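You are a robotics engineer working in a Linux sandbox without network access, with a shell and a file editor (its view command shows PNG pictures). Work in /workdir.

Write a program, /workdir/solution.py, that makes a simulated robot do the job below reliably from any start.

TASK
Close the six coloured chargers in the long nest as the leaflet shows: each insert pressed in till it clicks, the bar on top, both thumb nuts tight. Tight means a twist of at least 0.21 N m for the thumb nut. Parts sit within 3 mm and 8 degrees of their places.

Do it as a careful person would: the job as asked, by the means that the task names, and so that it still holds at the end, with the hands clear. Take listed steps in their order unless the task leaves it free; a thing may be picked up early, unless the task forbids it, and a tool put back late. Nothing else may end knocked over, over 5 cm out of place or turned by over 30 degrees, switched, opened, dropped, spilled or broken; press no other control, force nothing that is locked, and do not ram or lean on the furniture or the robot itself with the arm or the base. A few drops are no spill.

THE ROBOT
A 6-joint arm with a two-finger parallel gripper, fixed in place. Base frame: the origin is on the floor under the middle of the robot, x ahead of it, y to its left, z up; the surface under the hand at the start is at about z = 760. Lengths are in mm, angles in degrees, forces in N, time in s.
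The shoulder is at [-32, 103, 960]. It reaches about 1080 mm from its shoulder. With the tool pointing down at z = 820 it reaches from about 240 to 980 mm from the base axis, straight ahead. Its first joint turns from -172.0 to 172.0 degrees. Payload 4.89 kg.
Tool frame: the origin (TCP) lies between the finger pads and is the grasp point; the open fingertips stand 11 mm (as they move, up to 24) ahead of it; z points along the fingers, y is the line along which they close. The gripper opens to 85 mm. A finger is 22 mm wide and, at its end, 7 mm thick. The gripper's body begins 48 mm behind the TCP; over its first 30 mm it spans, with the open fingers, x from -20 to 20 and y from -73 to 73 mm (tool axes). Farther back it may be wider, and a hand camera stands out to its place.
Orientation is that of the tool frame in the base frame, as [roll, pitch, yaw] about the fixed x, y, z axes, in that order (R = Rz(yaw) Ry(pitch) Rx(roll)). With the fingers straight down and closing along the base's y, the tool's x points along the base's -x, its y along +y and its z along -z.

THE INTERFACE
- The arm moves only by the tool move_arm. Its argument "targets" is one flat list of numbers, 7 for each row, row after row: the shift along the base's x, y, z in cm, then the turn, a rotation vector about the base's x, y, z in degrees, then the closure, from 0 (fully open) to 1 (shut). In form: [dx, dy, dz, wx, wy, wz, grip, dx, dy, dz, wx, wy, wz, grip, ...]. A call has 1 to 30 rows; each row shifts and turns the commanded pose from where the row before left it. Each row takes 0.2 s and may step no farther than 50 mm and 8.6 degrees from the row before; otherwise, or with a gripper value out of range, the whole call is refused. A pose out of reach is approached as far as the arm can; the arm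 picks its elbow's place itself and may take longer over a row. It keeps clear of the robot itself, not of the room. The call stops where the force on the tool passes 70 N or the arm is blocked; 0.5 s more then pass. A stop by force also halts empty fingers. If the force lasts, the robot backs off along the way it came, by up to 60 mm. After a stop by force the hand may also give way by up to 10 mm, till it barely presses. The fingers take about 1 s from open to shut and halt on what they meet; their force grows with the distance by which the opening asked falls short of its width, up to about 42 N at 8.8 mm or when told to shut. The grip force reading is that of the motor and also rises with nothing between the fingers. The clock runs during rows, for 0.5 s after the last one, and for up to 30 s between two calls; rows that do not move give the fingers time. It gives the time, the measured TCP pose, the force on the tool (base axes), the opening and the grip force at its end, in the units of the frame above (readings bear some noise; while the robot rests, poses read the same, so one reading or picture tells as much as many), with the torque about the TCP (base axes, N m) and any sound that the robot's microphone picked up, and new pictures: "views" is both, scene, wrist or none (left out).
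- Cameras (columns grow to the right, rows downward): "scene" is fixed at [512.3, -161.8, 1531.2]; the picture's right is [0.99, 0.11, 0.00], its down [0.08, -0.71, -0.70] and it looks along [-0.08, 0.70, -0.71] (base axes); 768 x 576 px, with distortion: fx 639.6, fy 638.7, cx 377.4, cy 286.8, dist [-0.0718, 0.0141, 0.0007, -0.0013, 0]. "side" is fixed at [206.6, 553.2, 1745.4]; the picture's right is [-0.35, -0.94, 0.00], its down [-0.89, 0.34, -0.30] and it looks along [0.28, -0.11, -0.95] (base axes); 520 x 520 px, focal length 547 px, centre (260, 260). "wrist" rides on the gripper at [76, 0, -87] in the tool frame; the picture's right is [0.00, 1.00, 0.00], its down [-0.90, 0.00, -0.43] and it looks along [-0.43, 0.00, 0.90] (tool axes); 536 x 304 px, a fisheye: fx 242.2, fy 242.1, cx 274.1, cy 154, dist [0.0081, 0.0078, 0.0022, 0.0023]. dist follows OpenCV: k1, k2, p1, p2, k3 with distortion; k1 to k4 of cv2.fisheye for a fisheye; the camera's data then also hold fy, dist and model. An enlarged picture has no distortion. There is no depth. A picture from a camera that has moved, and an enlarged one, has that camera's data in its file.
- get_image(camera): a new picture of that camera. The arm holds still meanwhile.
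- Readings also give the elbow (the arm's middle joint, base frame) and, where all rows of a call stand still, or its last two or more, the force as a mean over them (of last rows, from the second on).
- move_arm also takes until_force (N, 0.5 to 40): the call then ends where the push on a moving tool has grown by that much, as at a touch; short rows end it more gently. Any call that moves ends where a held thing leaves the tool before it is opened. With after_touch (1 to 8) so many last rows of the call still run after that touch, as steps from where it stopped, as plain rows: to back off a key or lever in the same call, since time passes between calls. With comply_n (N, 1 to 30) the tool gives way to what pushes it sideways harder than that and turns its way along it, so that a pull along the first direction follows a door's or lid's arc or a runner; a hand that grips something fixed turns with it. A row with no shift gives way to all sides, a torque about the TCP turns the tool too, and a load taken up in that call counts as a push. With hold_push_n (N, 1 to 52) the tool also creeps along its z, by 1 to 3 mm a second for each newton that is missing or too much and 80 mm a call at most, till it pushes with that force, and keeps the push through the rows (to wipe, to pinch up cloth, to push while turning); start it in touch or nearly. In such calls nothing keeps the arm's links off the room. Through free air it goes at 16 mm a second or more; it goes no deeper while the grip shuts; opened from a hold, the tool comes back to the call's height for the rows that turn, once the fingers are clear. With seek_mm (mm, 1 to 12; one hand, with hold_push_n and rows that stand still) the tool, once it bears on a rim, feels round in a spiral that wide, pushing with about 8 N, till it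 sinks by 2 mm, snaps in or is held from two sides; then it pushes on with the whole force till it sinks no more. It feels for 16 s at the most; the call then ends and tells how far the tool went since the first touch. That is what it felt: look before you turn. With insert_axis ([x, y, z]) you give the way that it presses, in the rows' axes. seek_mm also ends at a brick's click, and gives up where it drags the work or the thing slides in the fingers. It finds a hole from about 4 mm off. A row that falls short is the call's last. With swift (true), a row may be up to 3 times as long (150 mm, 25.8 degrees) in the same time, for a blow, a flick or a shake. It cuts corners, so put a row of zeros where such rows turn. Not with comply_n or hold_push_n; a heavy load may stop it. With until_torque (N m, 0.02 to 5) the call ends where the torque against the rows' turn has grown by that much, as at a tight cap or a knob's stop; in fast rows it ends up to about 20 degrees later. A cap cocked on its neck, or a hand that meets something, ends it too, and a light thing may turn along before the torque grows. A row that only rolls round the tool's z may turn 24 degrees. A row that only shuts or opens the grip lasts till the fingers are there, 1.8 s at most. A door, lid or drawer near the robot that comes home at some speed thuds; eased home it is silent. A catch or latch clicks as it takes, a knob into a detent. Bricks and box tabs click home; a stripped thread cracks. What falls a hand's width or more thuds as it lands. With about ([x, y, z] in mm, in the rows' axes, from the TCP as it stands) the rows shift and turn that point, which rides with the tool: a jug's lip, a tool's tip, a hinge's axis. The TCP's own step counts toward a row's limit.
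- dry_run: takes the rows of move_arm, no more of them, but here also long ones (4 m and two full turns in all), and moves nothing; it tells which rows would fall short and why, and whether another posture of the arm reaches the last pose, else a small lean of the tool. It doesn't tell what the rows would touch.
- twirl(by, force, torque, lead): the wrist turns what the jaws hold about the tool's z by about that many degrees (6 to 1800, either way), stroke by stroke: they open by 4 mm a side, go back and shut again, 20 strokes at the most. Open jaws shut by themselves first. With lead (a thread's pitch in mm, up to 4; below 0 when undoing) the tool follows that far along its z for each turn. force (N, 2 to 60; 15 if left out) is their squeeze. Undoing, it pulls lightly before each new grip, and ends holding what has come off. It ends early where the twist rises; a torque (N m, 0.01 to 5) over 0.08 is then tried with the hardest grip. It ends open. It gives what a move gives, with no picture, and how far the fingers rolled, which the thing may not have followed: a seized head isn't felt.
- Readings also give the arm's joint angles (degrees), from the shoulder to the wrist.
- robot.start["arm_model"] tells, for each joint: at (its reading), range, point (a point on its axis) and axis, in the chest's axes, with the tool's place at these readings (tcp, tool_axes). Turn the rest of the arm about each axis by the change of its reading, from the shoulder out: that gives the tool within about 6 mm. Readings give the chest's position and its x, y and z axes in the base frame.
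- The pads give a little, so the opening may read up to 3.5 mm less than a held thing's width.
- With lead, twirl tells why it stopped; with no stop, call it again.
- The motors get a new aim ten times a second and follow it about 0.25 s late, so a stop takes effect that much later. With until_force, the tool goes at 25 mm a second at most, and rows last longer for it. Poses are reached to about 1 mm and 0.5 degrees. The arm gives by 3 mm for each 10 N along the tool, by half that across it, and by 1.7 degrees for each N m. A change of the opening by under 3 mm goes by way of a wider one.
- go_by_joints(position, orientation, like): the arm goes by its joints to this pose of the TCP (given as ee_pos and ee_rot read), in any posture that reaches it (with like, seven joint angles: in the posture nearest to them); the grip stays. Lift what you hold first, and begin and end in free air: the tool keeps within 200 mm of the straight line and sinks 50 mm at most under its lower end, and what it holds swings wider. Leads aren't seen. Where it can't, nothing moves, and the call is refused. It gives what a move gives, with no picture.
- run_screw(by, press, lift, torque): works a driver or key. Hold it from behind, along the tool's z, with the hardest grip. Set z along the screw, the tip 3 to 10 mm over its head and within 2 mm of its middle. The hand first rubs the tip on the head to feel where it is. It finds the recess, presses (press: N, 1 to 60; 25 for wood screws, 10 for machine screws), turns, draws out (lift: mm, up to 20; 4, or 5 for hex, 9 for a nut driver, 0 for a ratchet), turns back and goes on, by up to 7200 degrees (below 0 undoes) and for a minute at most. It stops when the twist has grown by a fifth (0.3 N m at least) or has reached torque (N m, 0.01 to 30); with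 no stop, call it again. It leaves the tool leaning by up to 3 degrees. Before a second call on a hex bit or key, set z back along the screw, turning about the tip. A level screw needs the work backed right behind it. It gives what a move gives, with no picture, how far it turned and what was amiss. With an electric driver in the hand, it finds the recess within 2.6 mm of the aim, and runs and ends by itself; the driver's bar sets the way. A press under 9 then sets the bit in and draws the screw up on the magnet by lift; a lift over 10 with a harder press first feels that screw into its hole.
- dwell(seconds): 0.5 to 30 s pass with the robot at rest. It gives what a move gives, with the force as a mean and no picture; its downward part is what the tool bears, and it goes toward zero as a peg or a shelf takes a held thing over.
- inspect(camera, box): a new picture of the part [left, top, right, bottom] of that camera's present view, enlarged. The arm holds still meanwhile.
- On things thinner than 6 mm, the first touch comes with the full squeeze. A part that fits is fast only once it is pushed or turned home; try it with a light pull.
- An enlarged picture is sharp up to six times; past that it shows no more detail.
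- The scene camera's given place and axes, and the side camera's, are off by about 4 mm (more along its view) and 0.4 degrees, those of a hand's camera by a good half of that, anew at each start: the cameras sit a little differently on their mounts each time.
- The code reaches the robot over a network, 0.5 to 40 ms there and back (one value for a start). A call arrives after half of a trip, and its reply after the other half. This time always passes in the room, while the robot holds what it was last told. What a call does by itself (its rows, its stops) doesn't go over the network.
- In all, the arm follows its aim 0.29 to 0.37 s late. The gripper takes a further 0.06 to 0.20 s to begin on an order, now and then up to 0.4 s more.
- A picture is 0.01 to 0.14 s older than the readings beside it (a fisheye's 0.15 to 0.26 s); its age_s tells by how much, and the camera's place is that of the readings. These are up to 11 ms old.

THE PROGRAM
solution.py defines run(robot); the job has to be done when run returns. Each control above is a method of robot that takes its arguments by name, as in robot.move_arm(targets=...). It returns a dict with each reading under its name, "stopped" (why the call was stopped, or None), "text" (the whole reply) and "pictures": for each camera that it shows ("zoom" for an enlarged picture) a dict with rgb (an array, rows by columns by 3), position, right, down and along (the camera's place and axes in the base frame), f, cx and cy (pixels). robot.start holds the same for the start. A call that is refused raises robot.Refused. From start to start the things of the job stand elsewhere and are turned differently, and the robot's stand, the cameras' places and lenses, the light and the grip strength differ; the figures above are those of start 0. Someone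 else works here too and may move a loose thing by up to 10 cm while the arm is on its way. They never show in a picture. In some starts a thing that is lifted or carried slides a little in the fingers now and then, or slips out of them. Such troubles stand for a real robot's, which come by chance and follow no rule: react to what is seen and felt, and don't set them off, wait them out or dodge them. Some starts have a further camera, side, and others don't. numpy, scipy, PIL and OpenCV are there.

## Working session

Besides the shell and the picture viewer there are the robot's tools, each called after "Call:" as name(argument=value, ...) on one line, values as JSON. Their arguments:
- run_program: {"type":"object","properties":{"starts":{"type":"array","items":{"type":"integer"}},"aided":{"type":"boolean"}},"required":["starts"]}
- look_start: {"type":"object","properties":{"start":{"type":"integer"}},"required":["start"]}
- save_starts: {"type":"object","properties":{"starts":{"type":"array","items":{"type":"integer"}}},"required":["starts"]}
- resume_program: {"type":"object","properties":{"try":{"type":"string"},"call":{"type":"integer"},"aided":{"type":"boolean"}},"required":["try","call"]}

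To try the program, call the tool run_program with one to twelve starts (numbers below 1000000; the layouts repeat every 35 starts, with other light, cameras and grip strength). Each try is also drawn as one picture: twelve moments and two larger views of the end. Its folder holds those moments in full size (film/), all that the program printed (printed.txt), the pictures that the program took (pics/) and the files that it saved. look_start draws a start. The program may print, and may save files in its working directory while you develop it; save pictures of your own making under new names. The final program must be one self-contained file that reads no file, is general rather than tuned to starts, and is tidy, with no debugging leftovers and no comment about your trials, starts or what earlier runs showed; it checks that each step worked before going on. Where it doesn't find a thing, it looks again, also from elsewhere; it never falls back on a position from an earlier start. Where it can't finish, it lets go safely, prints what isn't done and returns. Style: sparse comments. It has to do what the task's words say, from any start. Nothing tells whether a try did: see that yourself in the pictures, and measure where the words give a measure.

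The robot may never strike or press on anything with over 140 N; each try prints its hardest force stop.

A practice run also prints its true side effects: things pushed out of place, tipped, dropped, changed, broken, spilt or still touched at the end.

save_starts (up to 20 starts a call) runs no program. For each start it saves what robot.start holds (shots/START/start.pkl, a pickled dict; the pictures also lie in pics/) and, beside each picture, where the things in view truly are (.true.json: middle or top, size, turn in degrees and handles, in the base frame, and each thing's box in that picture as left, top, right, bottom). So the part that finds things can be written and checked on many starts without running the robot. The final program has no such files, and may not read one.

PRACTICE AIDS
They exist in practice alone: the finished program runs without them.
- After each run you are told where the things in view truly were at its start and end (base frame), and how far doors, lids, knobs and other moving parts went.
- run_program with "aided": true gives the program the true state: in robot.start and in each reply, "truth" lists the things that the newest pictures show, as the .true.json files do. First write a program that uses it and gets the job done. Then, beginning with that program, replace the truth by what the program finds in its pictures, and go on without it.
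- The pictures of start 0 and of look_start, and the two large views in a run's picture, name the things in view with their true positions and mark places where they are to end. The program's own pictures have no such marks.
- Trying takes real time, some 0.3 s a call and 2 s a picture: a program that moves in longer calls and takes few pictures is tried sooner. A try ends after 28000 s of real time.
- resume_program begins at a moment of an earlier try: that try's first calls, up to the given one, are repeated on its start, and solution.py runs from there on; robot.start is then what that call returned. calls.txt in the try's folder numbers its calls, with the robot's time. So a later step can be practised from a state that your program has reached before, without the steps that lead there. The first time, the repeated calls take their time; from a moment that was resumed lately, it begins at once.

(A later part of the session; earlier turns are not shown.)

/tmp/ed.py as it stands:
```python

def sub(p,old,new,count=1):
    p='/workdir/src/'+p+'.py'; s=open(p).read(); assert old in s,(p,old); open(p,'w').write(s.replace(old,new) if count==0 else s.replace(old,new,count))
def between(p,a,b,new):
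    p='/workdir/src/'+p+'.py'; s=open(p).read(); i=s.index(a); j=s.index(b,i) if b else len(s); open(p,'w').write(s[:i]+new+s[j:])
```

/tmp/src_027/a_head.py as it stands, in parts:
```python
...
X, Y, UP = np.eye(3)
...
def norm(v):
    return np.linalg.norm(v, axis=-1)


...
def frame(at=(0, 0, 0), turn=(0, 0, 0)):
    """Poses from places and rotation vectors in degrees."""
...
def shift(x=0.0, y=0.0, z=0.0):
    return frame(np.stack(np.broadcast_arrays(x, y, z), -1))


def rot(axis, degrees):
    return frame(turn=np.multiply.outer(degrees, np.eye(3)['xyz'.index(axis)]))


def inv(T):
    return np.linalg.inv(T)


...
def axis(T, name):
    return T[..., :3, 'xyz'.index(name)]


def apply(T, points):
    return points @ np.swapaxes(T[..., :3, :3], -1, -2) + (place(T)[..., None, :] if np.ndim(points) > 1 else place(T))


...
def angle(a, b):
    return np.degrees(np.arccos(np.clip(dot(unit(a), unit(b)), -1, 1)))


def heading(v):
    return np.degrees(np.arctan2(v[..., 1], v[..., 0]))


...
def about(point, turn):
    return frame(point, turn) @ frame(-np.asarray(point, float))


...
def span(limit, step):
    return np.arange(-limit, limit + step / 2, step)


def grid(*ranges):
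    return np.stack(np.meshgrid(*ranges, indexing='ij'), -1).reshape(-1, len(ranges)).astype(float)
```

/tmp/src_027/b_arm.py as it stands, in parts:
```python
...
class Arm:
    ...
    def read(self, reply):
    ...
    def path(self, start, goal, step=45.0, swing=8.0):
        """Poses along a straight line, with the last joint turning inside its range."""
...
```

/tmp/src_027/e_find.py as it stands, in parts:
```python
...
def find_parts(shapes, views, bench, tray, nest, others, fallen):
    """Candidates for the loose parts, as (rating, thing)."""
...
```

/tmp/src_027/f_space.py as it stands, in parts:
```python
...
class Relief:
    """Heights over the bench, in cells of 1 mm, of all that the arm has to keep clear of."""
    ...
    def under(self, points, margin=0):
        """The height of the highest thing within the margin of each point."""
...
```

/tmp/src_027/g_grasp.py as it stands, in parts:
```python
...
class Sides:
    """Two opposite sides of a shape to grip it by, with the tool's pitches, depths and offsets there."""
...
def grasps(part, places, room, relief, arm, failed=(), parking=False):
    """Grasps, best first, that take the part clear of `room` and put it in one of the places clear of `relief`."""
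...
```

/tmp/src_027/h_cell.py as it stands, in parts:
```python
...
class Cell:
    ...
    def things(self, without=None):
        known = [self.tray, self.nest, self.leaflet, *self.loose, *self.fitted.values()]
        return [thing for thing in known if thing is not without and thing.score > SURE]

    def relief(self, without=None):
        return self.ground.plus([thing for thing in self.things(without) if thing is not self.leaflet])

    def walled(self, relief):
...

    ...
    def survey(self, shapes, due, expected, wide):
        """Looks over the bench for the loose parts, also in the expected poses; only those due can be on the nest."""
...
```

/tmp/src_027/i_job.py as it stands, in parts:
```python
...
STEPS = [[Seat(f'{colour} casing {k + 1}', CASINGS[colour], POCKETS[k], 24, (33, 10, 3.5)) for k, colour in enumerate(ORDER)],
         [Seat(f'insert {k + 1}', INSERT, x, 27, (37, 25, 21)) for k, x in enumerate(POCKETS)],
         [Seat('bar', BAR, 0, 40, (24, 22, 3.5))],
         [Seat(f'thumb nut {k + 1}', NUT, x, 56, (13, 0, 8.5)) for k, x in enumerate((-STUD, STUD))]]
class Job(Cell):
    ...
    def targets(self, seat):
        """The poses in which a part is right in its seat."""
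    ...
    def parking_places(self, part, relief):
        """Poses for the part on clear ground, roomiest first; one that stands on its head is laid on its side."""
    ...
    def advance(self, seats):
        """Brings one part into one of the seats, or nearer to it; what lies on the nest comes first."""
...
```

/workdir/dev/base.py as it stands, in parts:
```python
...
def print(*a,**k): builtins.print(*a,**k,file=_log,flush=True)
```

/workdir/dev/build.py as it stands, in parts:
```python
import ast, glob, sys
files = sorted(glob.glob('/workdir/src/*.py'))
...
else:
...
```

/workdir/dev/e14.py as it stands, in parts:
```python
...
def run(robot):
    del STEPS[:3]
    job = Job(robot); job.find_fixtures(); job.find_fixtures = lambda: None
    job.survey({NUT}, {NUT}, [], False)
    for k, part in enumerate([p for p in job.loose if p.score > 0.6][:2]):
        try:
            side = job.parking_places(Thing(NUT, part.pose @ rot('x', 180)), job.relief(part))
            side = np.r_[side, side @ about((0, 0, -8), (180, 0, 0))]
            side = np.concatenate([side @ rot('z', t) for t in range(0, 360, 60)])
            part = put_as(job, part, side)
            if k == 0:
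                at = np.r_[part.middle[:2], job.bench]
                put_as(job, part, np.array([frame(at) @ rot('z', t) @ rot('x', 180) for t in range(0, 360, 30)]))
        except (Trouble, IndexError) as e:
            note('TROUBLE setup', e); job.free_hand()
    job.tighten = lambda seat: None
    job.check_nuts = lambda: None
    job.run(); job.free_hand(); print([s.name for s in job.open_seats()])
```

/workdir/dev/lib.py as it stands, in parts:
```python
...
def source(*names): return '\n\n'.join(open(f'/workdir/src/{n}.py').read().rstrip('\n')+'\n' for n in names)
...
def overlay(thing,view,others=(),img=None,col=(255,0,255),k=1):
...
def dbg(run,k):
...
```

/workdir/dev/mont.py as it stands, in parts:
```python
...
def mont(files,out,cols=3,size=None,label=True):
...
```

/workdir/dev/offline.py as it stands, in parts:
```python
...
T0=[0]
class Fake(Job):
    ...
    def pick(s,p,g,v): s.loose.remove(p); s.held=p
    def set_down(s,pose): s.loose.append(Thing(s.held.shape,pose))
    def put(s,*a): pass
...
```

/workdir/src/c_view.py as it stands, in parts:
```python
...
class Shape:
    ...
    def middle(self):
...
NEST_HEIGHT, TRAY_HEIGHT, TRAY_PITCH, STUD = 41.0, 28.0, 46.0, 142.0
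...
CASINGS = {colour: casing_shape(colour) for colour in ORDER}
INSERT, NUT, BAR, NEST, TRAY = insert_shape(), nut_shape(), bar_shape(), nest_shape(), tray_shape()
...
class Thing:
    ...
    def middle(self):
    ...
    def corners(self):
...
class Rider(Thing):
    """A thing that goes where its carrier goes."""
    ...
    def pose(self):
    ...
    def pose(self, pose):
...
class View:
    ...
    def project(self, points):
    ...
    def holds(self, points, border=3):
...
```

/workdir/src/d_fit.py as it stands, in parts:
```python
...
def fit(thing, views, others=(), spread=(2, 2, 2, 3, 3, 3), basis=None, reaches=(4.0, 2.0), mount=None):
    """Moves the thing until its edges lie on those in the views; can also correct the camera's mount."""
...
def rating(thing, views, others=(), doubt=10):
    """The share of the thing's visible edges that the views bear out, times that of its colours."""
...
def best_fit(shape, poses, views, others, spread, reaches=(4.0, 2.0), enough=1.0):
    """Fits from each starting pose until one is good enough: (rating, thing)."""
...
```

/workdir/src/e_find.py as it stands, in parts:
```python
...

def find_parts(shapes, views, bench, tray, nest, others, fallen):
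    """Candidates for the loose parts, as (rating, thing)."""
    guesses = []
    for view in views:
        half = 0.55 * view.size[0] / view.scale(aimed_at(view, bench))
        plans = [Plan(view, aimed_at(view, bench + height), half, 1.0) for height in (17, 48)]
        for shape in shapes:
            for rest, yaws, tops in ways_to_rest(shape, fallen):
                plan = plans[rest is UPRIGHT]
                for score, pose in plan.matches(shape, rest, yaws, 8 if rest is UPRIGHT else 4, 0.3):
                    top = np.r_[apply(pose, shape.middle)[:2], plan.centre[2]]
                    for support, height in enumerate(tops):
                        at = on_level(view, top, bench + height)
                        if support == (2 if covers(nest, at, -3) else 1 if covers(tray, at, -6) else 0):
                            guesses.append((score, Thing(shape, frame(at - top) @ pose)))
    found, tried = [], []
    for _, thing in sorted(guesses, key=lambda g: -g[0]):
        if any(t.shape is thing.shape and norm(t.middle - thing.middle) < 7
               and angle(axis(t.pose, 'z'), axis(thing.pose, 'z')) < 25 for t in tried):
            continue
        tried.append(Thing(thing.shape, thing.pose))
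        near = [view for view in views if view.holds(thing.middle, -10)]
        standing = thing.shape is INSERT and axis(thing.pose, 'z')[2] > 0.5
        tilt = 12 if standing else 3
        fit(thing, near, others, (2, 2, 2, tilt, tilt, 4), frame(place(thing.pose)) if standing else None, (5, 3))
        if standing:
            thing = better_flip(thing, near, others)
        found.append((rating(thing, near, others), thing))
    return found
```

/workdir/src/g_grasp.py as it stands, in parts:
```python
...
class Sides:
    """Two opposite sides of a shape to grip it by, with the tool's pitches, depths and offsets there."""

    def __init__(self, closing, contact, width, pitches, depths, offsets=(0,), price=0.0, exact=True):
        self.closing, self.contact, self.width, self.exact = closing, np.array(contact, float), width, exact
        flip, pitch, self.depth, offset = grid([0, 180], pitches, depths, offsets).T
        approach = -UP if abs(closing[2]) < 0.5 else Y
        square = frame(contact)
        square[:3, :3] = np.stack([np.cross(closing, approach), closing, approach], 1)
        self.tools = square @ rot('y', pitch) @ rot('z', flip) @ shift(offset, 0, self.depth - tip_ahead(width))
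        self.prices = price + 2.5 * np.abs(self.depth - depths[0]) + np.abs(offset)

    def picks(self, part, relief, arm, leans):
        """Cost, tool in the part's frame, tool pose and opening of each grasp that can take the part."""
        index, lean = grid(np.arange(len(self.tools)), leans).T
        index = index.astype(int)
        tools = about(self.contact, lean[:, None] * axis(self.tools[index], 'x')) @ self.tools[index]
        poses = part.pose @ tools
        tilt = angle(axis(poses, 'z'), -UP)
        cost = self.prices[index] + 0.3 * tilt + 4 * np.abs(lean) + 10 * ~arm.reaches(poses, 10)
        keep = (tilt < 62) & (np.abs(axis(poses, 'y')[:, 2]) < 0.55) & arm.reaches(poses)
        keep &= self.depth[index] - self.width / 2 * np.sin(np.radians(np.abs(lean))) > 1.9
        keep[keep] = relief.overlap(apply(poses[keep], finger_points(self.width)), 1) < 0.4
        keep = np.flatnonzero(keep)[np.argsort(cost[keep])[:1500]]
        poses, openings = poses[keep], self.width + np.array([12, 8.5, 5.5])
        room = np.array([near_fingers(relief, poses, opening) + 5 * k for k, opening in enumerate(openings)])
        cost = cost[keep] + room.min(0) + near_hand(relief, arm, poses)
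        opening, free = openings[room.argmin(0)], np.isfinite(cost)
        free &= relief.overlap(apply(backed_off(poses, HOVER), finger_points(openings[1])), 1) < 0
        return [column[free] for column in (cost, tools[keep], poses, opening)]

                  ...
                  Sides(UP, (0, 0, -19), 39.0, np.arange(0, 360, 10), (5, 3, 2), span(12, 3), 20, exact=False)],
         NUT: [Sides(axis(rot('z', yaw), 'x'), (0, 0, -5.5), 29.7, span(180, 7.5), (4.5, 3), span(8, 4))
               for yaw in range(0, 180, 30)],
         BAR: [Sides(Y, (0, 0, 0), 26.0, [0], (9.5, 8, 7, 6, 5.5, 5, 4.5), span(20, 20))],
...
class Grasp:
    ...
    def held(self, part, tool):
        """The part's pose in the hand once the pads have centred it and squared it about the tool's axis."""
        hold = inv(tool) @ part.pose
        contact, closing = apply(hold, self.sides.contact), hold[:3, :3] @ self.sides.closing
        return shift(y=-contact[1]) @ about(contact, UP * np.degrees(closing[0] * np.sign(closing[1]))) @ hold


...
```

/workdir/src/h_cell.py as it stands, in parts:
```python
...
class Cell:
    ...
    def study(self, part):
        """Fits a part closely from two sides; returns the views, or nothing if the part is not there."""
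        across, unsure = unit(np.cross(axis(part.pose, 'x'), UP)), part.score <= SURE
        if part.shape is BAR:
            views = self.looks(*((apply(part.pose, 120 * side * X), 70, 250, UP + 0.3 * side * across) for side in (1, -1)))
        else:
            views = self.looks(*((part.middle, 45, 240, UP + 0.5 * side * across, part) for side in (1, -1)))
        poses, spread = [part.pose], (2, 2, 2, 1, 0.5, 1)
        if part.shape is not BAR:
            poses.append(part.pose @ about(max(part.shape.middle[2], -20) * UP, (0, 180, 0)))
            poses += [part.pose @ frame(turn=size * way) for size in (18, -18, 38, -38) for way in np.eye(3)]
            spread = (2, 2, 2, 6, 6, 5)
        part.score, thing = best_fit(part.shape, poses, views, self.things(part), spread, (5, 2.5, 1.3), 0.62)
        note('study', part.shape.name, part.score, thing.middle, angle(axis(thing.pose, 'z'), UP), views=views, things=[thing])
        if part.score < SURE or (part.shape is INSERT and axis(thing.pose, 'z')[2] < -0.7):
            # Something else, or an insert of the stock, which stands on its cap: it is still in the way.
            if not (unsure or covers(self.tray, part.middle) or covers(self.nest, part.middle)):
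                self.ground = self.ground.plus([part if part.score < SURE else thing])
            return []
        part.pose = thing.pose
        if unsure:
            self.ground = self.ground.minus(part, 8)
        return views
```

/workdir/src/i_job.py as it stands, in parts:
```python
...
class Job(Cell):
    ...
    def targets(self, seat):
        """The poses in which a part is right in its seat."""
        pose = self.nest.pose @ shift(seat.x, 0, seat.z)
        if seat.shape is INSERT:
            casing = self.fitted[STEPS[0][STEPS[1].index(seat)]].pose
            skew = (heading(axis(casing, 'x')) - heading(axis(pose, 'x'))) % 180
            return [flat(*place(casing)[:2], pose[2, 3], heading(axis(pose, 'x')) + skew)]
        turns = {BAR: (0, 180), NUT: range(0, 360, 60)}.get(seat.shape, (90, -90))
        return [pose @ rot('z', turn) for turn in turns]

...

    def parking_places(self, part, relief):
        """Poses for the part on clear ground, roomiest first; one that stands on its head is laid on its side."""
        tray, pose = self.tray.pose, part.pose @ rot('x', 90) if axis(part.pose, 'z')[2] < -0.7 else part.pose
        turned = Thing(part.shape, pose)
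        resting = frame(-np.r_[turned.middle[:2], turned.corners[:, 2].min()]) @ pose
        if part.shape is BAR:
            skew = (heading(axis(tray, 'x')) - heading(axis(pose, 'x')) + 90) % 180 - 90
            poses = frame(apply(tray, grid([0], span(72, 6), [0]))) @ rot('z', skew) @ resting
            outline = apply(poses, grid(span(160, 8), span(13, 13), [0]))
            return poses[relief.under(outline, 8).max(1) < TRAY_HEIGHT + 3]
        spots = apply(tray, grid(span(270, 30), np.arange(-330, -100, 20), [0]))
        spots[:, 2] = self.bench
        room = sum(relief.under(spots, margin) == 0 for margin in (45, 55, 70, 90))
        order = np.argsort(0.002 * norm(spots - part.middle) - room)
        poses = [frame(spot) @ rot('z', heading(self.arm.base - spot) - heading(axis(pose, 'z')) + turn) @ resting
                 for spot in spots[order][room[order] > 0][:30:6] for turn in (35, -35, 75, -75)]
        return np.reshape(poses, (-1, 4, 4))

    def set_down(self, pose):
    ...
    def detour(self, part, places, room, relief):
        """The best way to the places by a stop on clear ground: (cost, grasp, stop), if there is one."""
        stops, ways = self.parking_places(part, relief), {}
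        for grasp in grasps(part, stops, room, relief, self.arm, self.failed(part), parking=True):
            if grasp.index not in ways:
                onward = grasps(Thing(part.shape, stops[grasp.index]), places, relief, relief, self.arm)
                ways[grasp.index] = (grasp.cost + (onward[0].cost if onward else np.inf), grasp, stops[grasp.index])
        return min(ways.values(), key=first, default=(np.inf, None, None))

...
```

View /tmp/m.jpg

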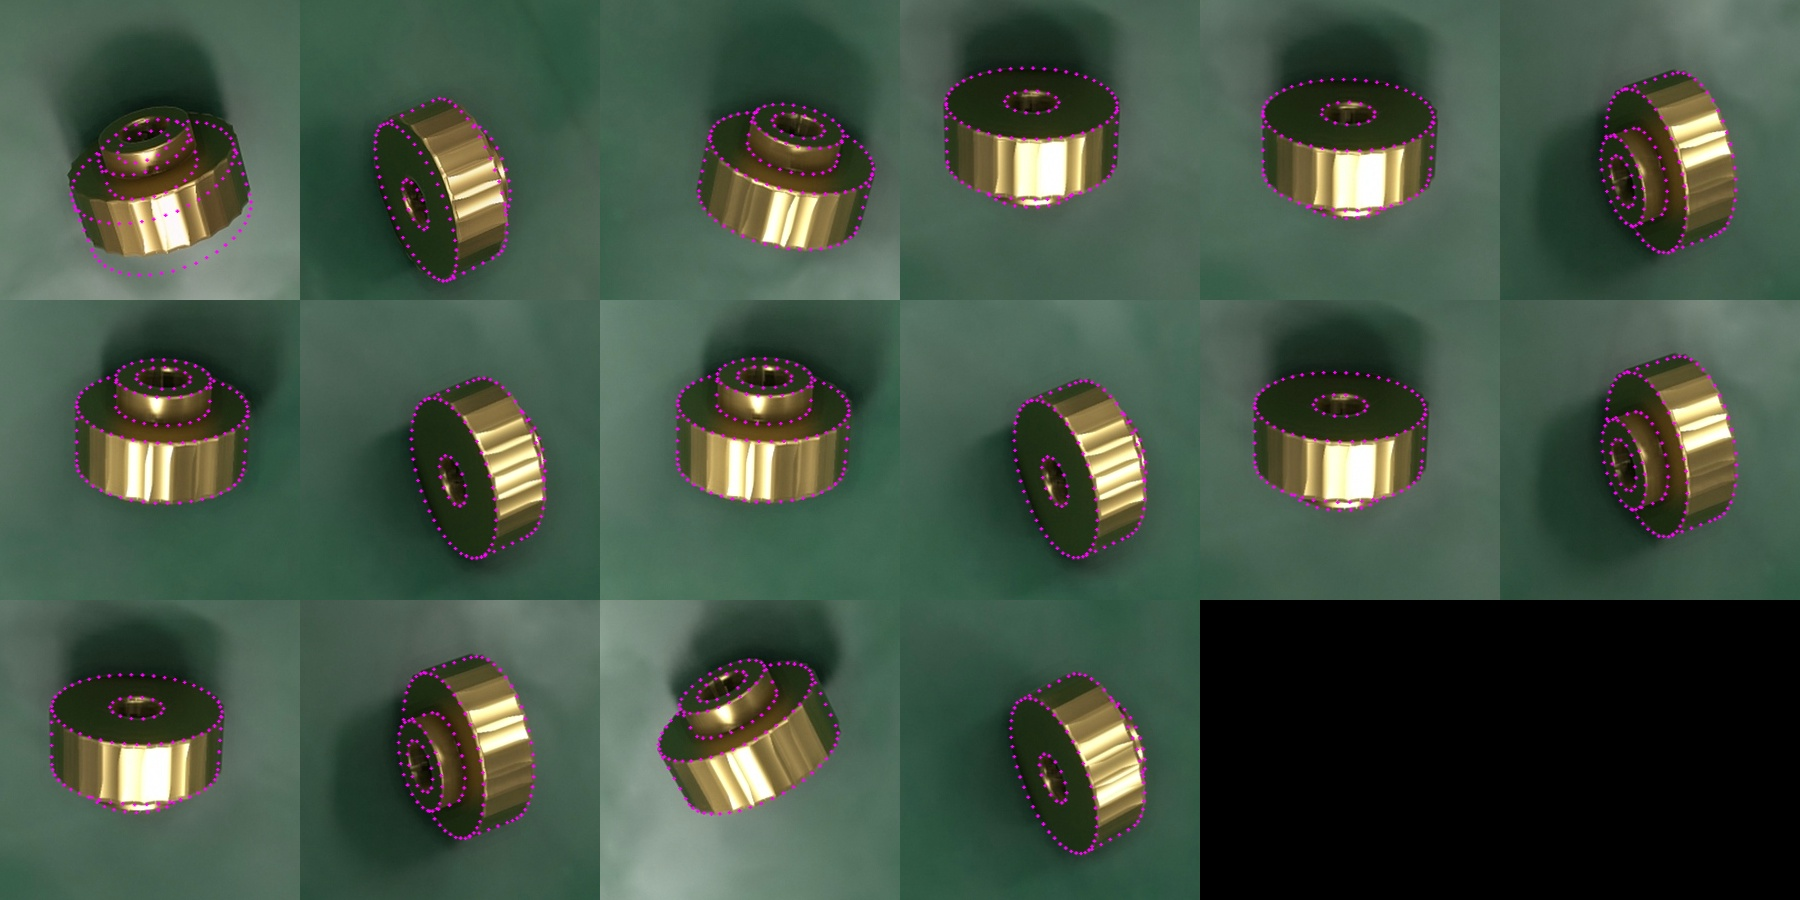

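```bash
cd /workdir && cat > /tmp/n3.py <<'E'
import sys,re,time; sys.path.insert(0,'/workdir/dev')
from lib import *
def note(*a,**k): pass
exec(source('a_head','b_arm','c_view','d_fit','e_find'))
for r,k in (('027_start7',15),('027_start2',19),('027_start11',28),('027_start7',3)):
    vs,ts=dbg(r,k); tray,nest=ts[:2]; bench=nest.pose[2,3]-NEST_HEIGHT; t=time.time()
    f=find_parts([NUT],vs,bench,tray,nest,ts[:3],True)
    print(r,round(time.time()-t),[(round(float(s),2),apply(inv(tray.pose),t.middle).round().astype(int).tolist(),round(angle(axis(t.pose,'z'),UP))) for s,t in sorted(f,key=first,reverse=True)[:9]])
E
python3 /tmp/n3.py
```

```text
027_start7 12 [(0.42, [220, -326, -13], 90), (0.41, [213, -331, -13], 90), (0.39, [-22, -71, 8], 180), (0.38, [-25, -61, 15], 90), (0.36, [-20, -71, 6], 0), (0.36, [-21, -63, 6], 1), (0.35, [-22, -59, 9], 180), (0.33, [-270, -237, -14], 91), (0.31, [-229, 287, -14], 90)]
027_start2 11 [(0.43, [-27, -64, 15], 90), (0.41, [116, -71, 7], 0), (0.41, [115, -62, 7], 0), (0.39, [30, -325, -13], 90), (0.39, [118, -73, 9], 180), (0.37, [110, -60, 15], 90), (0.36, [-24, -61, 9], 180), (0.36, [-22, -73, 8], 180), (0.35, [117, -53, 15], 90)]
027_start11 11 [(0.66, [72, -118, -22], 0), (0.65, [72, -118, -20], 180), (0.43, [115, -63, 7], 1), (0.42, [115, -73, 7], 0), (0.38, [-25, -57, 7], 0), (0.37, [-26, -72, 8], 180), (0.37, [-21, -71, 7], 0), (0.37, [110, -60, 16], 90), (0.36, [119, -63, 15], 89)]
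027_start7 6 [(0.85, [-156, -33, 4], 0), (0.84, [156, -33, 4], 0), (0.56, [-156, -33, 9], 180), (0.54, [156, -33, 9], 180), (0.45, [230, -203, -20], 0), (0.41, [230, -209, -13], 90), (0.39, [-22, -72, 8], 180), (0.39, [227, -213, -20], 0), (0.38, [230, -203, -20], 180)]
```

```bash
cd /workdir && cat > /tmp/n4.py <<'E'
import sys,re,time; sys.path.insert(0,'/workdir/dev')
from lib import *
def note(*a,**k): pass
exec(source('a_head','b_arm','c_view','d_fit','e_find'))
ims=[]
for r,k,ks in (('027_start7',15,(16,17)),('027_start2',19,(6,))):
    vs,ts=dbg(r,k); tray,nest=ts[:2]
    for kk in ks:
        v2,t2=dbg(r,kk); p=t2[0].pose
        poses=[about(t2[0].middle,t*UP)@p@shift(0,0,d) for t in range(0,360,30) for d in (0,-3,3)]
        s,t=best_fit(NUT,poses,v2,[],(2,2,2,6,6,5),(5,2.5,1.3),0.55)
        near=[v for v in vs if v.holds(t.middle,10)]
        print(r,kk,s,apply(inv(tray.pose),t.middle),[round(rating(t,[v]),2) for v in near],rating(t,near), rating(fit(Thing(NUT,t.pose),near),near))
        for v in near:
            u=v.project(t.middle).astype(int)
            for im in (overlay(t,v,k=4), cv2.resize(v.rgb[...,::-1],None,fx=4,fy=4,interpolation=cv2.INTER_CUBIC)):
                im=np.pad(im,((150,150),(150,150),(0,0))); ims.append(im[4*u[1]:4*u[1]+300,4*u[0]:4*u[0]+300])
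mont(ims,'/tmp/m.jpg',6)
E
python3 /tmp/n4.py
```

```text
027_start7 16 0.5777375481730731 [ 216.27 -328.58  -14.27] [np.float64(0.56), np.float64(0.49), np.float64(0.5)] 0.5508809812596316 0.5550631555654713
027_start7 17 0.6051803487108527 [-272.1  -230.55  -14.46] [np.float64(0.45), np.float64(0.54), np.float64(0.46)] 0.5047217122510527 0.479248973301189
027_start2 6 0.3096242918222963 [  28.27 -328.53  -11.32] [np.float64(0.39), np.float64(0.38), np.float64(0.2)] 0.3294352946581099 0.4024373520966397
```

View /tmp/m.jpg

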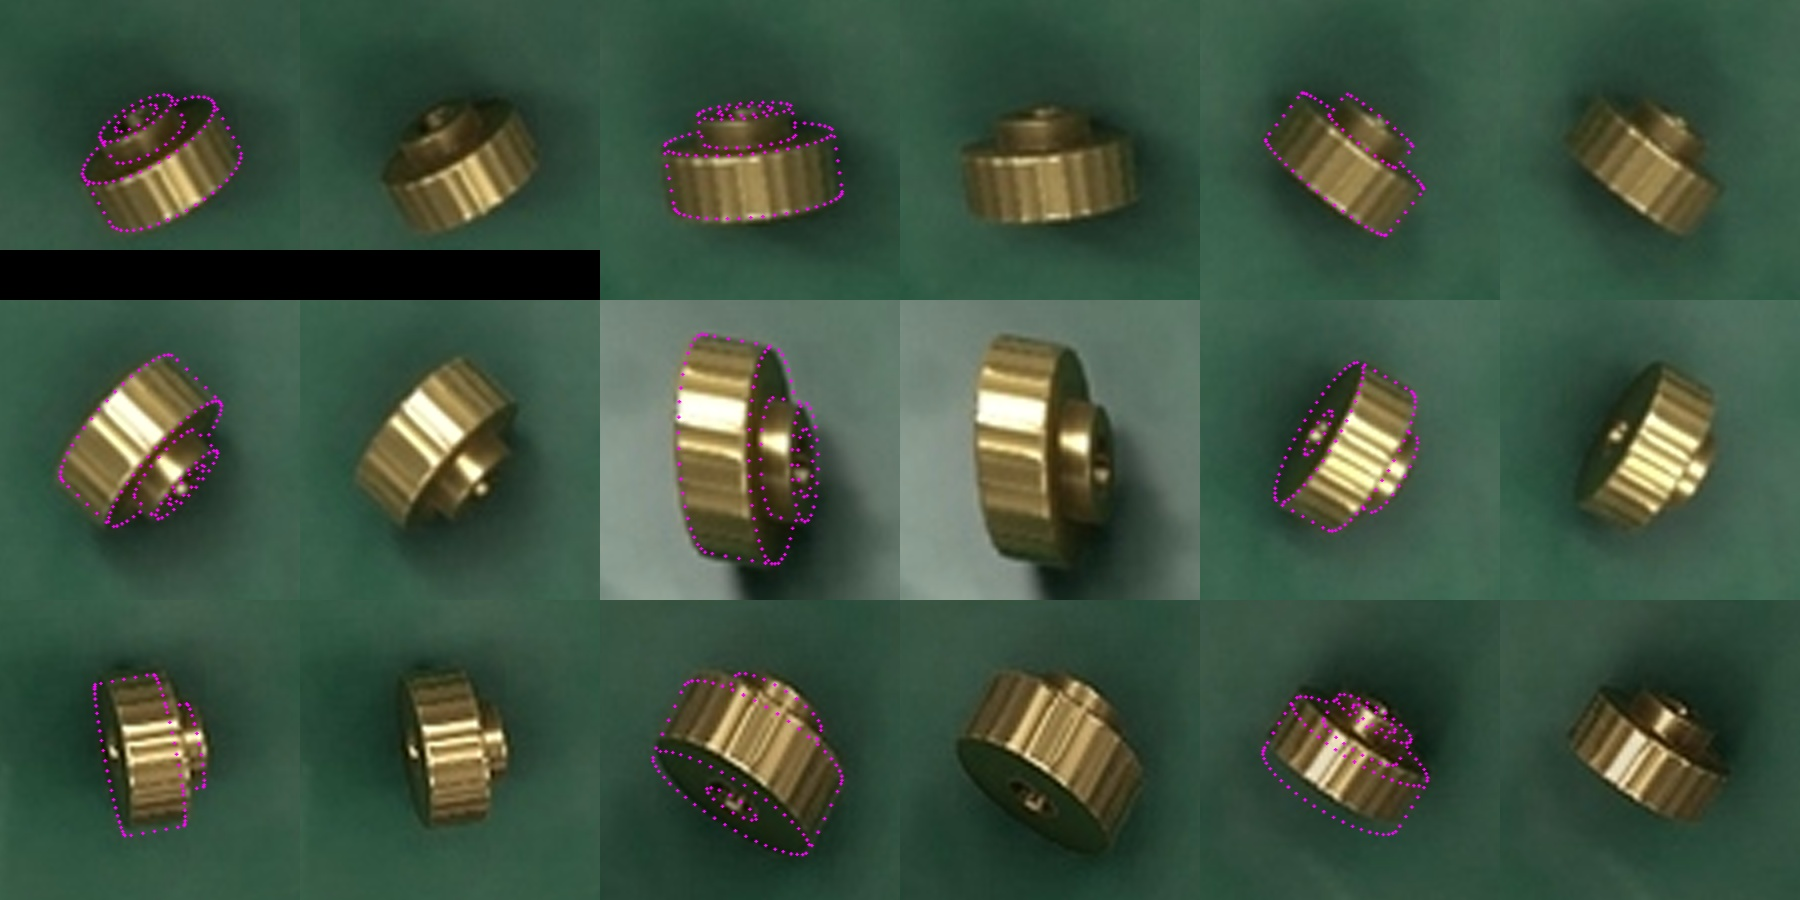

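```bash
cd /workdir && python3 - <<'E'
exec(open('/tmp/ed.py').read())
sub('g_grasp','''    """Two opposite sides of a shape to grip it by, with the tool's pitches, depths and offsets there."""

    def __init__(self, closing, contact, width, pitches, depths, offsets=(0,), price=0.0, exact=True):
        self.closing, self.contact, self.width, self.exact = closing, np.array(contact, float), width, exact
''','''    """Two opposite sides to grip a shape by, with the tool's pitches, depths and offsets; a round one counts as spun."""

    def __init__(self, closing, contact, width, pitches, depths, offsets=(0,), price=0.0, exact=True, spin=0):
        self.closing, self.contact, self.width, self.exact = closing, np.array(contact, float), width, exact
        self.spin = rot('z', spin)
''')
sub('g_grasp',"poses = part.pose @ tools\n","poses = part.pose @ self.spin @ tools\n")
sub('g_grasp',"""[Sides(axis(rot('z', yaw), 'x'), (0, 0, -5.5), 29.7, span(180, 7.5), (4.5, 3), span(8, 4))
               for yaw in range(0, 180, 30)],""","""[Sides(X, (0, 0, -5.5), 29.7, span(180, 7.5), (4.5, 3), span(8, 4), spin=spin) for spin in range(0, 180, 20)],""")
sub('g_grasp',"hold = inv(tool) @ part.pose\n","hold = inv(tool) @ part.pose @ self.sides.spin\n")
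sub('i_job',"NUT: range(0, 360, 60)","NUT: range(0, 360, 30)")
between('h_cell',"        poses, spread = [part.pose], (2, 2, 2, 1, 0.5, 1)","        note('study'","""        others, reaches = self.things(part), (5, 2.5, 1.3)
        if part.shape is BAR:
            part.score, thing = best_fit(BAR, [part.pose], views, others, (2, 2, 2, 1, 0.5, 1), reaches)
        else:
            part.score, thing = search(part, views, others, reaches)
""")
sub('e_find',"def find_parts(",'''def search(part, views, others, reaches):
    """The best fit for a small part that may be turned, tilted or upside down: (rating, thing)."""
    poses = [part.pose, part.pose @ about(max(part.shape.middle[2], -20) * UP, (0, 180, 0))]
    poses += [part.pose @ frame(turn=size * way) for size in (18, -18, 38, -38) for way in np.eye(3)]
    poses += [about(part.middle, yaw * UP) @ part.pose for yaw in range(30, 360, 30)]
    score, thing = best_fit(part.shape, poses, views, others, (2, 2, 2, 6, 6, 5), reaches, 0.62)
    if score < 0.62:
        poses = [thing.pose] + [frame(size * way) @ thing.pose for size in (3, -3) for way in np.eye(3)]
        return max((score, thing), best_fit(part.shape, poses, views, others, (3, 3, 3, 6, 6, 8), reaches, 0.62), key=first)
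    return score, thing


def find_parts(''')
E
cat > /tmp/n5.py <<'E'
import sys,re,time; sys.path.insert(0,'/workdir/dev')
from lib import *
def note(*a,**k): pass
exec(source('a_head','b_arm','c_view','d_fit','e_find'))
for f in sorted(glob.glob('/workdir/runs/027*/log.txt')):
    r=f.split('/')[-2]; cnt={}
    for m in re.finditer(r'\[(\d+)\] study thumb nut ([\d.]+).*truth ([a-z ]+) \[(.*)\] yaw (\S+) tilt (\d+)',open(f).read()):
        key=(m[3],m[6]); cnt[key]=cnt.get(key,0)+1
        if cnt[key]>(9 if m[6]=='90' else 3 if 'nut' not in m[3] else 0): continue
        vs,ts=dbg(r+'/',int(m[1])); p=ts[0].pose; out=[]; true=ts[0].middle-np.array(m[4].split(),float); t0=time.time()
        s,t=search(ts[0],vs,[],(5,2.5,1.3))
        print(r,m[1],m[3],m[6],'old',m[2],'new %.2f'%(s),t.middle-true,round(angle(axis(t.pose,'z'),UP)),round(time.time()-t0,1))
E
python3 /tmp/n5.py
```

```text
027_start11 010 yellow casing 0 old 0.23 new 0.29 [ -3.13 -13.36   2.62] 39 1.7
027_start11 011 yellow casing 0 old 0.21 new 0.23 [-1.92 -7.37  7.84] 159 2.0
027_start11 020 yellow casing 0 old 0.2 new 0.22 [-2.59 -5.97  3.96] 164 1.9
027_start11 041 power insert 87 old 0.25 new 0.37 [-4.13 -3.12  4.82] 58 1.5
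027_start11 059 power insert 87 old 0.23 new 0.33 [-4.68 -3.39  5.26] 65 1.6
027_start2 006 thumb nut 90 old 0.23 new 0.63 [-0.16  0.47 -1.15] 90 0.5
027_start2 010 yellow casing 0 old 0.24 new 0.27 [-2.64 -7.97  6.39] 146 1.8
027_start2 011 yellow casing 0 old 0.22 new 0.25 [ 3.99 10.2   6.82] 143 1.8
027_start2 017 yellow casing 0 old 0.25 new 0.24 [-2.46 -7.    5.24] 162 1.8
027_start7 006 thumb nut 90 old 0.24 new 0.64 [-0.64  0.01 -1.28] 90 0.7
027_start7 010 yellow casing 0 old 0.09 new 0.15 [ -7.77   2.69 -12.72] 133 1.7
027_start7 011 yellow casing 0 old 0.3 new 0.31 [-1.61 -7.97  1.4 ] 40 1.6
027_start7 013 yellow casing 0 old 0.12 new 0.15 [  4.19  -0.33 -18.22] 159 1.8
027_start7 016 thumb nut 90 old 0.21 new 0.61 [-0.38 -0.03 -0.8 ] 90 1.7
027_start7 017 thumb nut 90 old 0.22 new 0.64 [ 0.07  0.19 -1.09] 90 0.8
027_start7 021 power insert 0 old 0.11 new 0.13 [30.29 45.06  5.04] 163 1.8
027_start7 023 thumb nut 90 old 0.22 new 0.63 [ 0.15  0.16 -1.3 ] 90 0.7
027_start7 024 thumb nut 90 old 0.24 new 0.61 [-0.55 -0.12 -1.05] 90 1.6
027_start7 029 thumb nut 90 old 0.22 new 0.63 [-0.57 -0.11 -0.91] 90 0.5
027_start7 030 thumb nut 90 old 0.22 new 0.63 [ 0.02  0.19 -0.88] 90 1.4
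027_start7 034 power insert 0 old 0.09 new 0.11 [30.43 44.85  4.09] 162 1.7
027_start7 037 thumb nut 90 old 0.23 new 0.62 [-0.58 -0.21 -1.04] 90 1.6
027_start7 038 thumb nut 90 old 0.22 new 0.64 [ 0.08  0.31 -1.08] 90 0.4
027_start7 042 power insert 0 old 0.1 new 0.13 [30.31 44.93  4.98] 162 1.7
```

```bash
cd /workdir && python3 - <<'E'
exec(open('/tmp/ed.py').read())
between('i_job',"    def parking_places(self, part, relief):","    def set_down(",'''    def parking_places(self, part, relief):
        """Poses for the part on clear ground, roomiest first, that differ from its own only in place and yaw."""
        tray = self.tray.pose
        resting = frame(-np.r_[part.middle[:2], part.corners[:, 2].min()]) @ part.pose
        if part.shape is BAR:
            skew = (heading(axis(tray, 'x')) - heading(axis(resting, 'x')) + 90) % 180 - 90
            poses = frame(apply(tray, grid([0], span(72, 6), [0]))) @ rot('z', skew) @ resting
            outline = apply(poses, grid(span(160, 8), span(13, 13), [0]))
            return poses[relief.under(outline, 8).max(1) < TRAY_HEIGHT + 3]
        spots = apply(tray, grid(span(270, 30), np.arange(-330, -100, 20), [0]))
        spots[:, 2] = self.bench
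        room = sum(relief.under(spots, margin) == 0 for margin in (45, 55, 70, 90))
        order = np.argsort(0.002 * norm(spots - part.middle) - room)
        poses = [frame(spot) @ rot('z', heading(self.arm.base - spot) - heading(axis(resting, 'z')) + turn) @ resting
                 for spot in spots[order][room[order] > 0][:30:6] for turn in (35, -35, 75, -75)]
        return np.reshape(poses, (-1, 4, 4))

''')
between('i_job','''        """The best way to the places by a stop''',"        for grasp in grasps(part, stops",'''        """The best way to the places by a stop on clear ground, where a part may be turned over: (cost, grasp, stop)."""
        attitudes, ways = [part.pose], {}
        if axis(part.pose, 'z')[2] < -0.7:
            attitudes = frame(part.middle) @ rot('x', [90, -90])
        elif part.shape is NUT:
            attitudes = frame(part.middle, [0 * UP, 180 * UP])
        stops = np.concatenate([self.parking_places(Thing(part.shape, pose), relief) for pose in attitudes])
''')
s=open('dev/e14.py').read()
s=s.replace("""            side = job.parking_places(Thing(NUT, part.pose @ rot('x', 180)), job.relief(part))
            side = np.r_[side, side @ about((0, 0, -8), (180, 0, 0))]
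            side = np.concatenate([side @ rot('z', t) for t in range(0, 360, 60)])
""","""            side = np.concatenate([job.parking_places(Thing(NUT, frame(part.middle) @ rot('x', t)), job.relief(part)) for t in (90, -90)])
""").replace("job.survey({NUT}, {NUT}, [], False)","job.survey({NUT, INSERT, *CASINGS.values()}, {NUT}, [], False)").replace("if p.score > 0.6]","if p.score > 0.6 and p.shape is NUT]")
s=s.replace("    job.tighten =","    survey = job.survey; job.survey = lambda shapes, *a: survey({NUT, INSERT, *CASINGS.values()}, *a)\n    job.tighten =")
open('dev/e14.py','w').write(s)
E
cat > /tmp/n6.py <<'E'
import sys; sys.path.insert(0,'/workdir/dev'); sys.argv=sys.argv[:1]
exec(open('/workdir/dev/offline.py').read().split("if __name__")[0])
def note(*a,**k):
    if a and a[0] in ('park','direct'): print('    ',*[round(float(x),1) if isinstance(x,(float,np.floating)) else x for x in a],'cpu %.1f'%(time.time()-T0[0]))
rng=np.random.default_rng(0)
for run in ('025_start11','024_start18'):
    j=Fake(run); j.survey({BAR},set(),[],False); j.loose=[]
    j.ground=j.walled(Relief(j.ground.origin))
    for st in STEPS[:3]:
        for s in st: j.fitted[s]=Rider(s.shape,j.targets(s)[0],j.nest)
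    for xy,z in (((72,-118),0),((156,-33),28),((-200,-200),0),((200,40),0),((-100,120),0)):
      for att in (180,90):
        at=apply(j.tray.pose,np.r_[xy,z-28.]); P=frame(at+(att==90)*14.6*UP)@rot('z',rng.uniform(0,360))@rot('x',att)@rot('z',rng.uniform(0,360))
        j.loose=[Thing(NUT,P)]; print(run,xy,att)
        try:
            while j.loose: j.advance(STEPS[3])
        except Trouble as e: print('   TROUBLE',e)
        for s in STEPS[3]: j.fitted.pop(s,None)
E
python3 /tmp/n6.py
```

```text
025_start11 (72, -118) 180
     look round [  72. -118.  -20.]
     park 0 89.8 116.8 30.1 35.2 [337.38 368.68 774.92] cpu 15.4
     direct thumb nut 1 0 27.0 45.0 41.7 cpu 0.7
025_start11 (72, -118) 90
     look round [  65. -114.  -13.]
   TROUBLE no thumb nut was found that can be taken
025_start11 (156, -33) 180
     park 7 35.0 62.0 52.5 41.7 [358.08 347.5  774.92] cpu 24.5
     direct thumb nut 1 0 27.0 45.0 41.7 cpu 0.7
025_start11 (156, -33) 90
     direct thumb nut 1 5 27.0 60.0 41.7 cpu 0.7
025_start11 (-200, -200) 180
     park 0 35.0 62.0 52.5 41.7 [324.61 524.33 774.92] cpu 35.9
     direct thumb nut 1 0 27.0 45.0 41.7 cpu 0.7
025_start11 (-200, -200) 90
     direct thumb nut 1 0 27.0 52.5 41.7 cpu 0.6
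025_start11 (200, 40) 180
     park 4 72.8 99.7 30.0 38.2 [370.02 313.27 774.92] cpu 7.1
     direct thumb nut 1 0 27.0 45.0 41.7 cpu 0.7
025_start11 (200, 40) 90
     direct thumb nut 1 5 35.9 34.0 41.7 cpu 0.4
025_start11 (-100, 120) 180
     look round [-100.  120.  -20.]
     park 8 39.0 66.0 30.0 41.7 [380.87 580.86 774.92] cpu 14.8
     direct thumb nut 1 0 27.0 45.0 41.7 cpu 0.7
025_start11 (-100, 120) 90
     look round [-104.  113.  -13.]
   TROUBLE no thumb nut was found that can be taken
024_start18 (72, -118) 180
     look round [  72. -118.  -20.]
   TROUBLE no thumb nut was found that can be taken
024_start18 (72, -118) 90
     look round [  80. -116.  -13.]
   TROUBLE no thumb nut was found that can be taken
024_start18 (156, -33) 180
     park 2 35.0 62.0 52.5 41.7 [601.36 269.96 774.48] cpu 15.9
     direct thumb nut 1 0 27.0 45.0 41.7 cpu 0.7
024_start18 (156, -33) 90
     direct thumb nut 1 0 27.2 38.0 41.7 cpu 0.4
024_start18 (-200, -200) 180
     park 0 35.0 62.0 52.5 41.7 [422.57 635.3  774.48] cpu 24.0
     direct thumb nut 1 0 27.0 45.0 41.7 cpu 0.6
024_start18 (-200, -200) 90
     direct thumb nut 1 2 27.0 60.0 41.7 cpu 0.6
024_start18 (200, 40) 180
     look round [200.  40. -20.]
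     park 4 89.8 116.8 30.1 35.2 [477.8  675.33 774.48] cpu 6.1
     direct thumb nut 1 0 27.0 45.0 41.7 cpu 0.6
024_start18 (200, 40) 90
     look round [206.  35. -13.]
   TROUBLE no thumb nut was found that can be taken
024_start18 (-100, 120) 180
     look round [-100.  120.  -20.]
     park 4 39.0 66.0 30.0 41.7 [491.91 689.43 774.48] cpu 8.5
     direct thumb nut 1 0 27.0 45.0 41.7 cpu 0.6
024_start18 (-100, 120) 90
     direct thumb nut 1 2 35.4 38.9 41.7 cpu 0.2
```

```bash
cd /workdir && python3 - <<'E'
exec(open('/tmp/ed.py').read())
sub('g_grasp',"spin=spin) for spin in range(0, 180, 20)],","spin=spin) for spin in range(0, 180, 20)]\n         + [Sides(UP, (0, 0, -8), 16.0, np.arange(0, 360, 15), (4, 1.9), span(6, 6), 20, exact=False)],")
sub('g_grasp',"(4, 1.9), span(6, 6)","(5, 2), span(6, 6)")
sub('i_job',"attitudes = frame(part.middle, [0 * UP, 180 * UP])","attitudes += [frame(part.middle), frame(part.middle, 180 * UP)]")
E
sed -i 's/for att in (180,90)/for att in (90,)/; s/(72,-118),0/(72,-124),0/' /tmp/n6.py; python3 /tmp/n6.py; python3 dev/build.py e14
```

```text
025_start11 (72, -124) 90
     park 9 24.3 51.3 7.1 28.0 [355.89 299.13 774.81] cpu 10.5
     direct thumb nut 1 4 27.0 60.0 41.7 cpu 0.7
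025_start11 (156, -33) 90
     direct thumb nut 1 0 27.1 45.3 41.7 cpu 0.6
025_start11 (-200, -200) 90
     direct thumb nut 1 2 27.3 31.1 41.7 cpu 0.6
025_start11 (200, 40) 90
     direct thumb nut 1 5 27.0 37.6 41.7 cpu 0.4
025_start11 (-100, 120) 90
     park 9 60.0 87.0 6.6 21.5 [372.19 590.68 774.82] cpu 10.9
     direct thumb nut 1 1 27.0 60.1 41.7 cpu 0.6
024_start18 (72, -124) 90
     park 0 8.6 35.6 1.0 41.7 [558.38 311.86 774.48] cpu 10.6
     direct thumb nut 1 0 27.0 60.0 41.7 cpu 0.6
024_start18 (156, -33) 90
     direct thumb nut 1 8 27.2 38.2 41.7 cpu 0.4
024_start18 (-200, -200) 90
     direct thumb nut 1 6 27.0 60.1 41.7 cpu 0.5
024_start18 (200, 40) 90
     park 9 99.3 126.3 22.1 28.0 [735.82 179.96 774.48] cpu 9.7
     direct thumb nut 1 8 27.0 60.1 41.7 cpu 0.6
024_start18 (-100, 120) 90
     look round [-104.  113.  -13.]
   TROUBLE no thumb nut was found that can be taken
1724 lines
```

Call:
run_program(starts=[2,7,11], aided=true)

```text
start 2: the program ran to its end; ended at 622 s after 225 calls; force stops 0; side effects: none; picture: runs/028_start2/film.png
truly, at the start (base frame, mm): closing nest middle [554.0, 357.0, 806.0], turned 116.0 degrees; blue casing middle [651.0, 451.0, 793.0], turned 45.0 degrees; red casing middle [520.0, 581.0, 793.0], turned 45.0 degrees; yellow casing middle [585.0, 516.0, 793.0], turned 45.0 degrees; yellow casing middle [683.0, 419.0, 793.0], turned 45.0 degrees; blue casing middle [553.0, 549.0, 793.0], turned 45.0 degrees; red casing middle [618.0, 484.0, 793.0], turned 45.0 degrees; clamp bar middle [695.0, 593.0, 792.0], turned -45.0 degrees; power insert middle [707.0, 655.0, 779.0], turned -77.0 degrees; power insert middle [459.0, 559.0, 767.0], turned 24.0 degrees; power insert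 middle [632.0, 563.0, 789.0], turned 45.0 degrees; power insert middle [618.0, 734.0, 779.0], turned -37.0 degrees; power insert middle [773.0, 308.0, 767.0], turned -159.0 degrees; power insert middle [433.0, 509.0, 767.0], turned 29.0 degrees; thumb nut middle [515.0, 634.0, 793.0], turned -45.0 degrees; thumb nut middle [773.0, 453.0, 796.0], turned 134.0 degrees
truly, at the end (base frame, mm): closing nest middle [554.0, 357.0, 806.0], turned 117.0 degrees; blue casing middle [651.0, 451.0, 793.0], turned 45.0 degrees; red casing middle [520.0, 581.0, 793.0], turned 45.0 degrees; yellow casing middle [585.0, 516.0, 793.0], turned 45.0 degrees; yellow casing middle [683.0, 419.0, 793.0], turned 45.0 degrees; blue casing middle [553.0, 549.0, 793.0], turned 45.0 degrees; red casing middle [618.0, 484.0, 793.0], turned 45.0 degrees; clamp bar middle [695.0, 593.0, 792.0], turned -45.0 degrees; power insert middle [707.0, 655.0, 779.0], turned -77.0 degrees; power insert middle [459.0, 559.0, 767.0], turned 24.0 degrees; power insert middle [632.0, 563.0, 789.0], turned 45.0 degrees; power insert middle [618.0, 734.0, 779.0], turned -37.0 degrees; power insert middle [773.0, 308.0, 767.0], turned -159.0 degrees; power insert middle [433.0, 509.0, 767.0], turned 29.0 degrees; thumb nut middle [491.0, 484.0, 856.0], turned 80.0 degrees; thumb nut middle [618.0, 230.0, 856.0], turned -161.0 degrees
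Looking again: no thumb nut was found that can be taken
Looking again: no thumb nut was found that can be taken
Looking again: the thumb nut has turned in the fingers
[]

start 7: the program ran to its end; ended at 543 s after 198 calls; force stops 0; side effects: none; picture: runs/028_start7/film.png
truly, at the start (base frame, mm): closing nest middle [418.0, 546.0, 806.0], turned -46.0 degrees; blue casing middle [580.0, 593.0, 793.0], turned 45.0 degrees; red casing middle [449.0, 723.0, 793.0], turned 45.0 degrees; yellow casing middle [515.0, 658.0, 793.0], turned 45.0 degrees; yellow casing middle [593.0, 384.0, 788.0], turned 26.0 degrees; blue casing middle [482.0, 690.0, 793.0], turned 45.0 degrees; red casing middle [547.0, 625.0, 793.0], turned 45.0 degrees; clamp bar middle [601.0, 768.0, 794.0], turned 127.0 degrees; power insert middle [496.0, 770.0, 789.0], turned 45.0 degrees; power insert middle [529.0, 737.0, 789.0], turned 45.0 degrees; power insert middle [561.0, 705.0, 789.0], turned 45.0 degrees; power insert middle [594.0, 672.0, 789.0], turned 45.0 degrees; power insert middle [626.0, 639.0, 789.0], turned 45.0 degrees; power insert middle [659.0, 607.0, 789.0], turned 45.0 degrees; thumb nut middle [444.0, 775.0, 793.0], turned -45.0 degrees; thumb nut middle [664.0, 555.0, 793.0], turned -45.0 degrees
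truly, at the end (base frame, mm): closing nest middle [418.0, 546.0, 806.0], turned -46.0 degrees; blue casing middle [580.0, 593.0, 793.0], turned 45.0 degrees; red casing middle [449.0, 723.0, 793.0], turned 45.0 degrees; yellow casing middle [515.0, 658.0, 793.0], turned 45.0 degrees; yellow casing middle [593.0, 384.0, 788.0], turned 26.0 degrees; blue casing middle [482.0, 690.0, 793.0], turned 45.0 degrees; red casing middle [547.0, 625.0, 793.0], turned 45.0 degrees; clamp bar middle [601.0, 768.0, 794.0], turned 127.0 degrees; power insert middle [496.0, 770.0, 789.0], turned 45.0 degrees; power insert middle [529.0, 737.0, 789.0], turned 45.0 degrees; power insert middle [561.0, 705.0, 789.0], turned 45.0 degrees; power insert middle [594.0, 672.0, 789.0], turned 45.0 degrees; power insert middle [626.0, 639.0, 789.0], turned 45.0 degrees; power insert middle [659.0, 607.0, 789.0], turned 45.0 degrees; thumb nut middle [320.0, 649.0, 856.0], turned -175.0 degrees; thumb nut middle [516.0, 444.0, 856.0], turned -54.0 degrees
Looking again: no thumb nut was found that can be taken
Looking again: no thumb nut was found that can be taken
[]

start 11: the program crashed; ended at 102 s after 37 calls; force stops 0; side effects: gang nut1 is still touched; picture: runs/028_start11/film.png
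truly, at the start (base frame, mm): closing nest middle [554.0, 255.0, 806.0], turned -63.0 degrees; blue casing middle [805.0, 490.0, 788.0], turned 154.0 degrees; red casing middle [520.0, 511.0, 793.0], turned 45.0 degrees; yellow casing middle [585.0, 445.0, 793.0], turned 45.0 degrees; yellow casing middle [683.0, 348.0, 793.0], turned 45.0 degrees; blue casing middle [553.0, 478.0, 793.0], turned 45.0 degrees; red casing middle [483.0, 664.0, 788.0], turned -36.0 degrees; clamp bar middle [695.0, 523.0, 792.0], turned -45.0 degrees; power insert middle [567.0, 557.0, 789.0], turned 45.0 degrees; power insert middle [734.0, 573.0, 767.0], turned 124.0 degrees; power insert middle [632.0, 492.0, 789.0], turned 45.0 degrees; power insert middle [665.0, 460.0, 789.0], turned 45.0 degrees; power insert middle [697.0, 427.0, 789.0], turned 45.0 degrees; power insert middle [730.0, 395.0, 789.0], turned 45.0 degrees; thumb nut middle [515.0, 563.0, 793.0], turned -45.0 degrees; thumb nut middle [735.0, 342.0, 793.0], turned -45.0 degrees
truly, at the end (base frame, mm): closing nest middle [554.0, 255.0, 806.0], turned -63.0 degrees; blue casing middle [805.0, 490.0, 788.0], turned 154.0 degrees; red casing middle [520.0, 511.0, 793.0], turned 45.0 degrees; yellow casing middle [585.0, 445.0, 793.0], turned 45.0 degrees; yellow casing middle [683.0, 348.0, 793.0], turned 45.0 degrees; blue casing middle [553.0, 478.0, 793.0], turned 45.0 degrees; red casing middle [483.0, 664.0, 788.0], turned -36.0 degrees; clamp bar middle [695.0, 523.0, 792.0], turned -45.0 degrees; power insert middle [567.0, 557.0, 789.0], turned 45.0 degrees; power insert middle [734.0, 573.0, 767.0], turned 124.0 degrees; power insert middle [632.0, 492.0, 789.0], turned 45.0 degrees; power insert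 middle [665.0, 460.0, 789.0], turned 45.0 degrees; power insert middle [697.0, 427.0, 789.0], turned 45.0 degrees; power insert middle [730.0, 395.0, 789.0], turned 45.0 degrees; thumb nut middle [515.0, 563.0, 793.0], turned -45.0 degrees; thumb nut middle [394.0, 265.0, 888.0], turned 156.0 degrees
Traceback (most recent call last):
  File "solution.py", line 1714, in run
    part = put_as(job, part, side)
  File "solution.py", line 1705, in put_as
    job.pick(part, g, views); job.set_down(poses[g.index]); return job.loose[-1]
                              ~~~~~~~~~~~~^^^^^^^^^^^^^^^^
  File "solution.py", line 1496, in set_down
    self.travel(arm.eased(raised(goal, 25)))
    ~~~~~~~~~~~^^^^^^^^^^^^^^^^^^^^^^^^^^^^^
  File "solution.py", line 1208, in travel
    raise Trouble(stopped or 'the hand met something on its way down')
<run_path>.Trouble: the arm fell short

During handling of the above exception, another exception occurred:

Traceback (most recent call last):
  File "solution.py", line 1719, in run
    note('TROUBLE setup', e); job.free_hand()
                              ~~~~~~~~~~~~~^^
  File "solution.py", line 1660, in free_hand
    return self.set_down(pose)
           ~~~~~~~~~~~~~^^^^^^
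  File "solution.py", line 1496, in set_down
    self.travel(arm.eased(raised(goal, 25)))
    ~~~~~~~~~~~^^^^^^^^^^^^^^^^^^^^^^^^^^^^^
  File "solution.py", line 1208, in travel
    raise Trouble(stopped or 'the hand met something on its way down')
<run_path>.Trouble: the arm fell short
```

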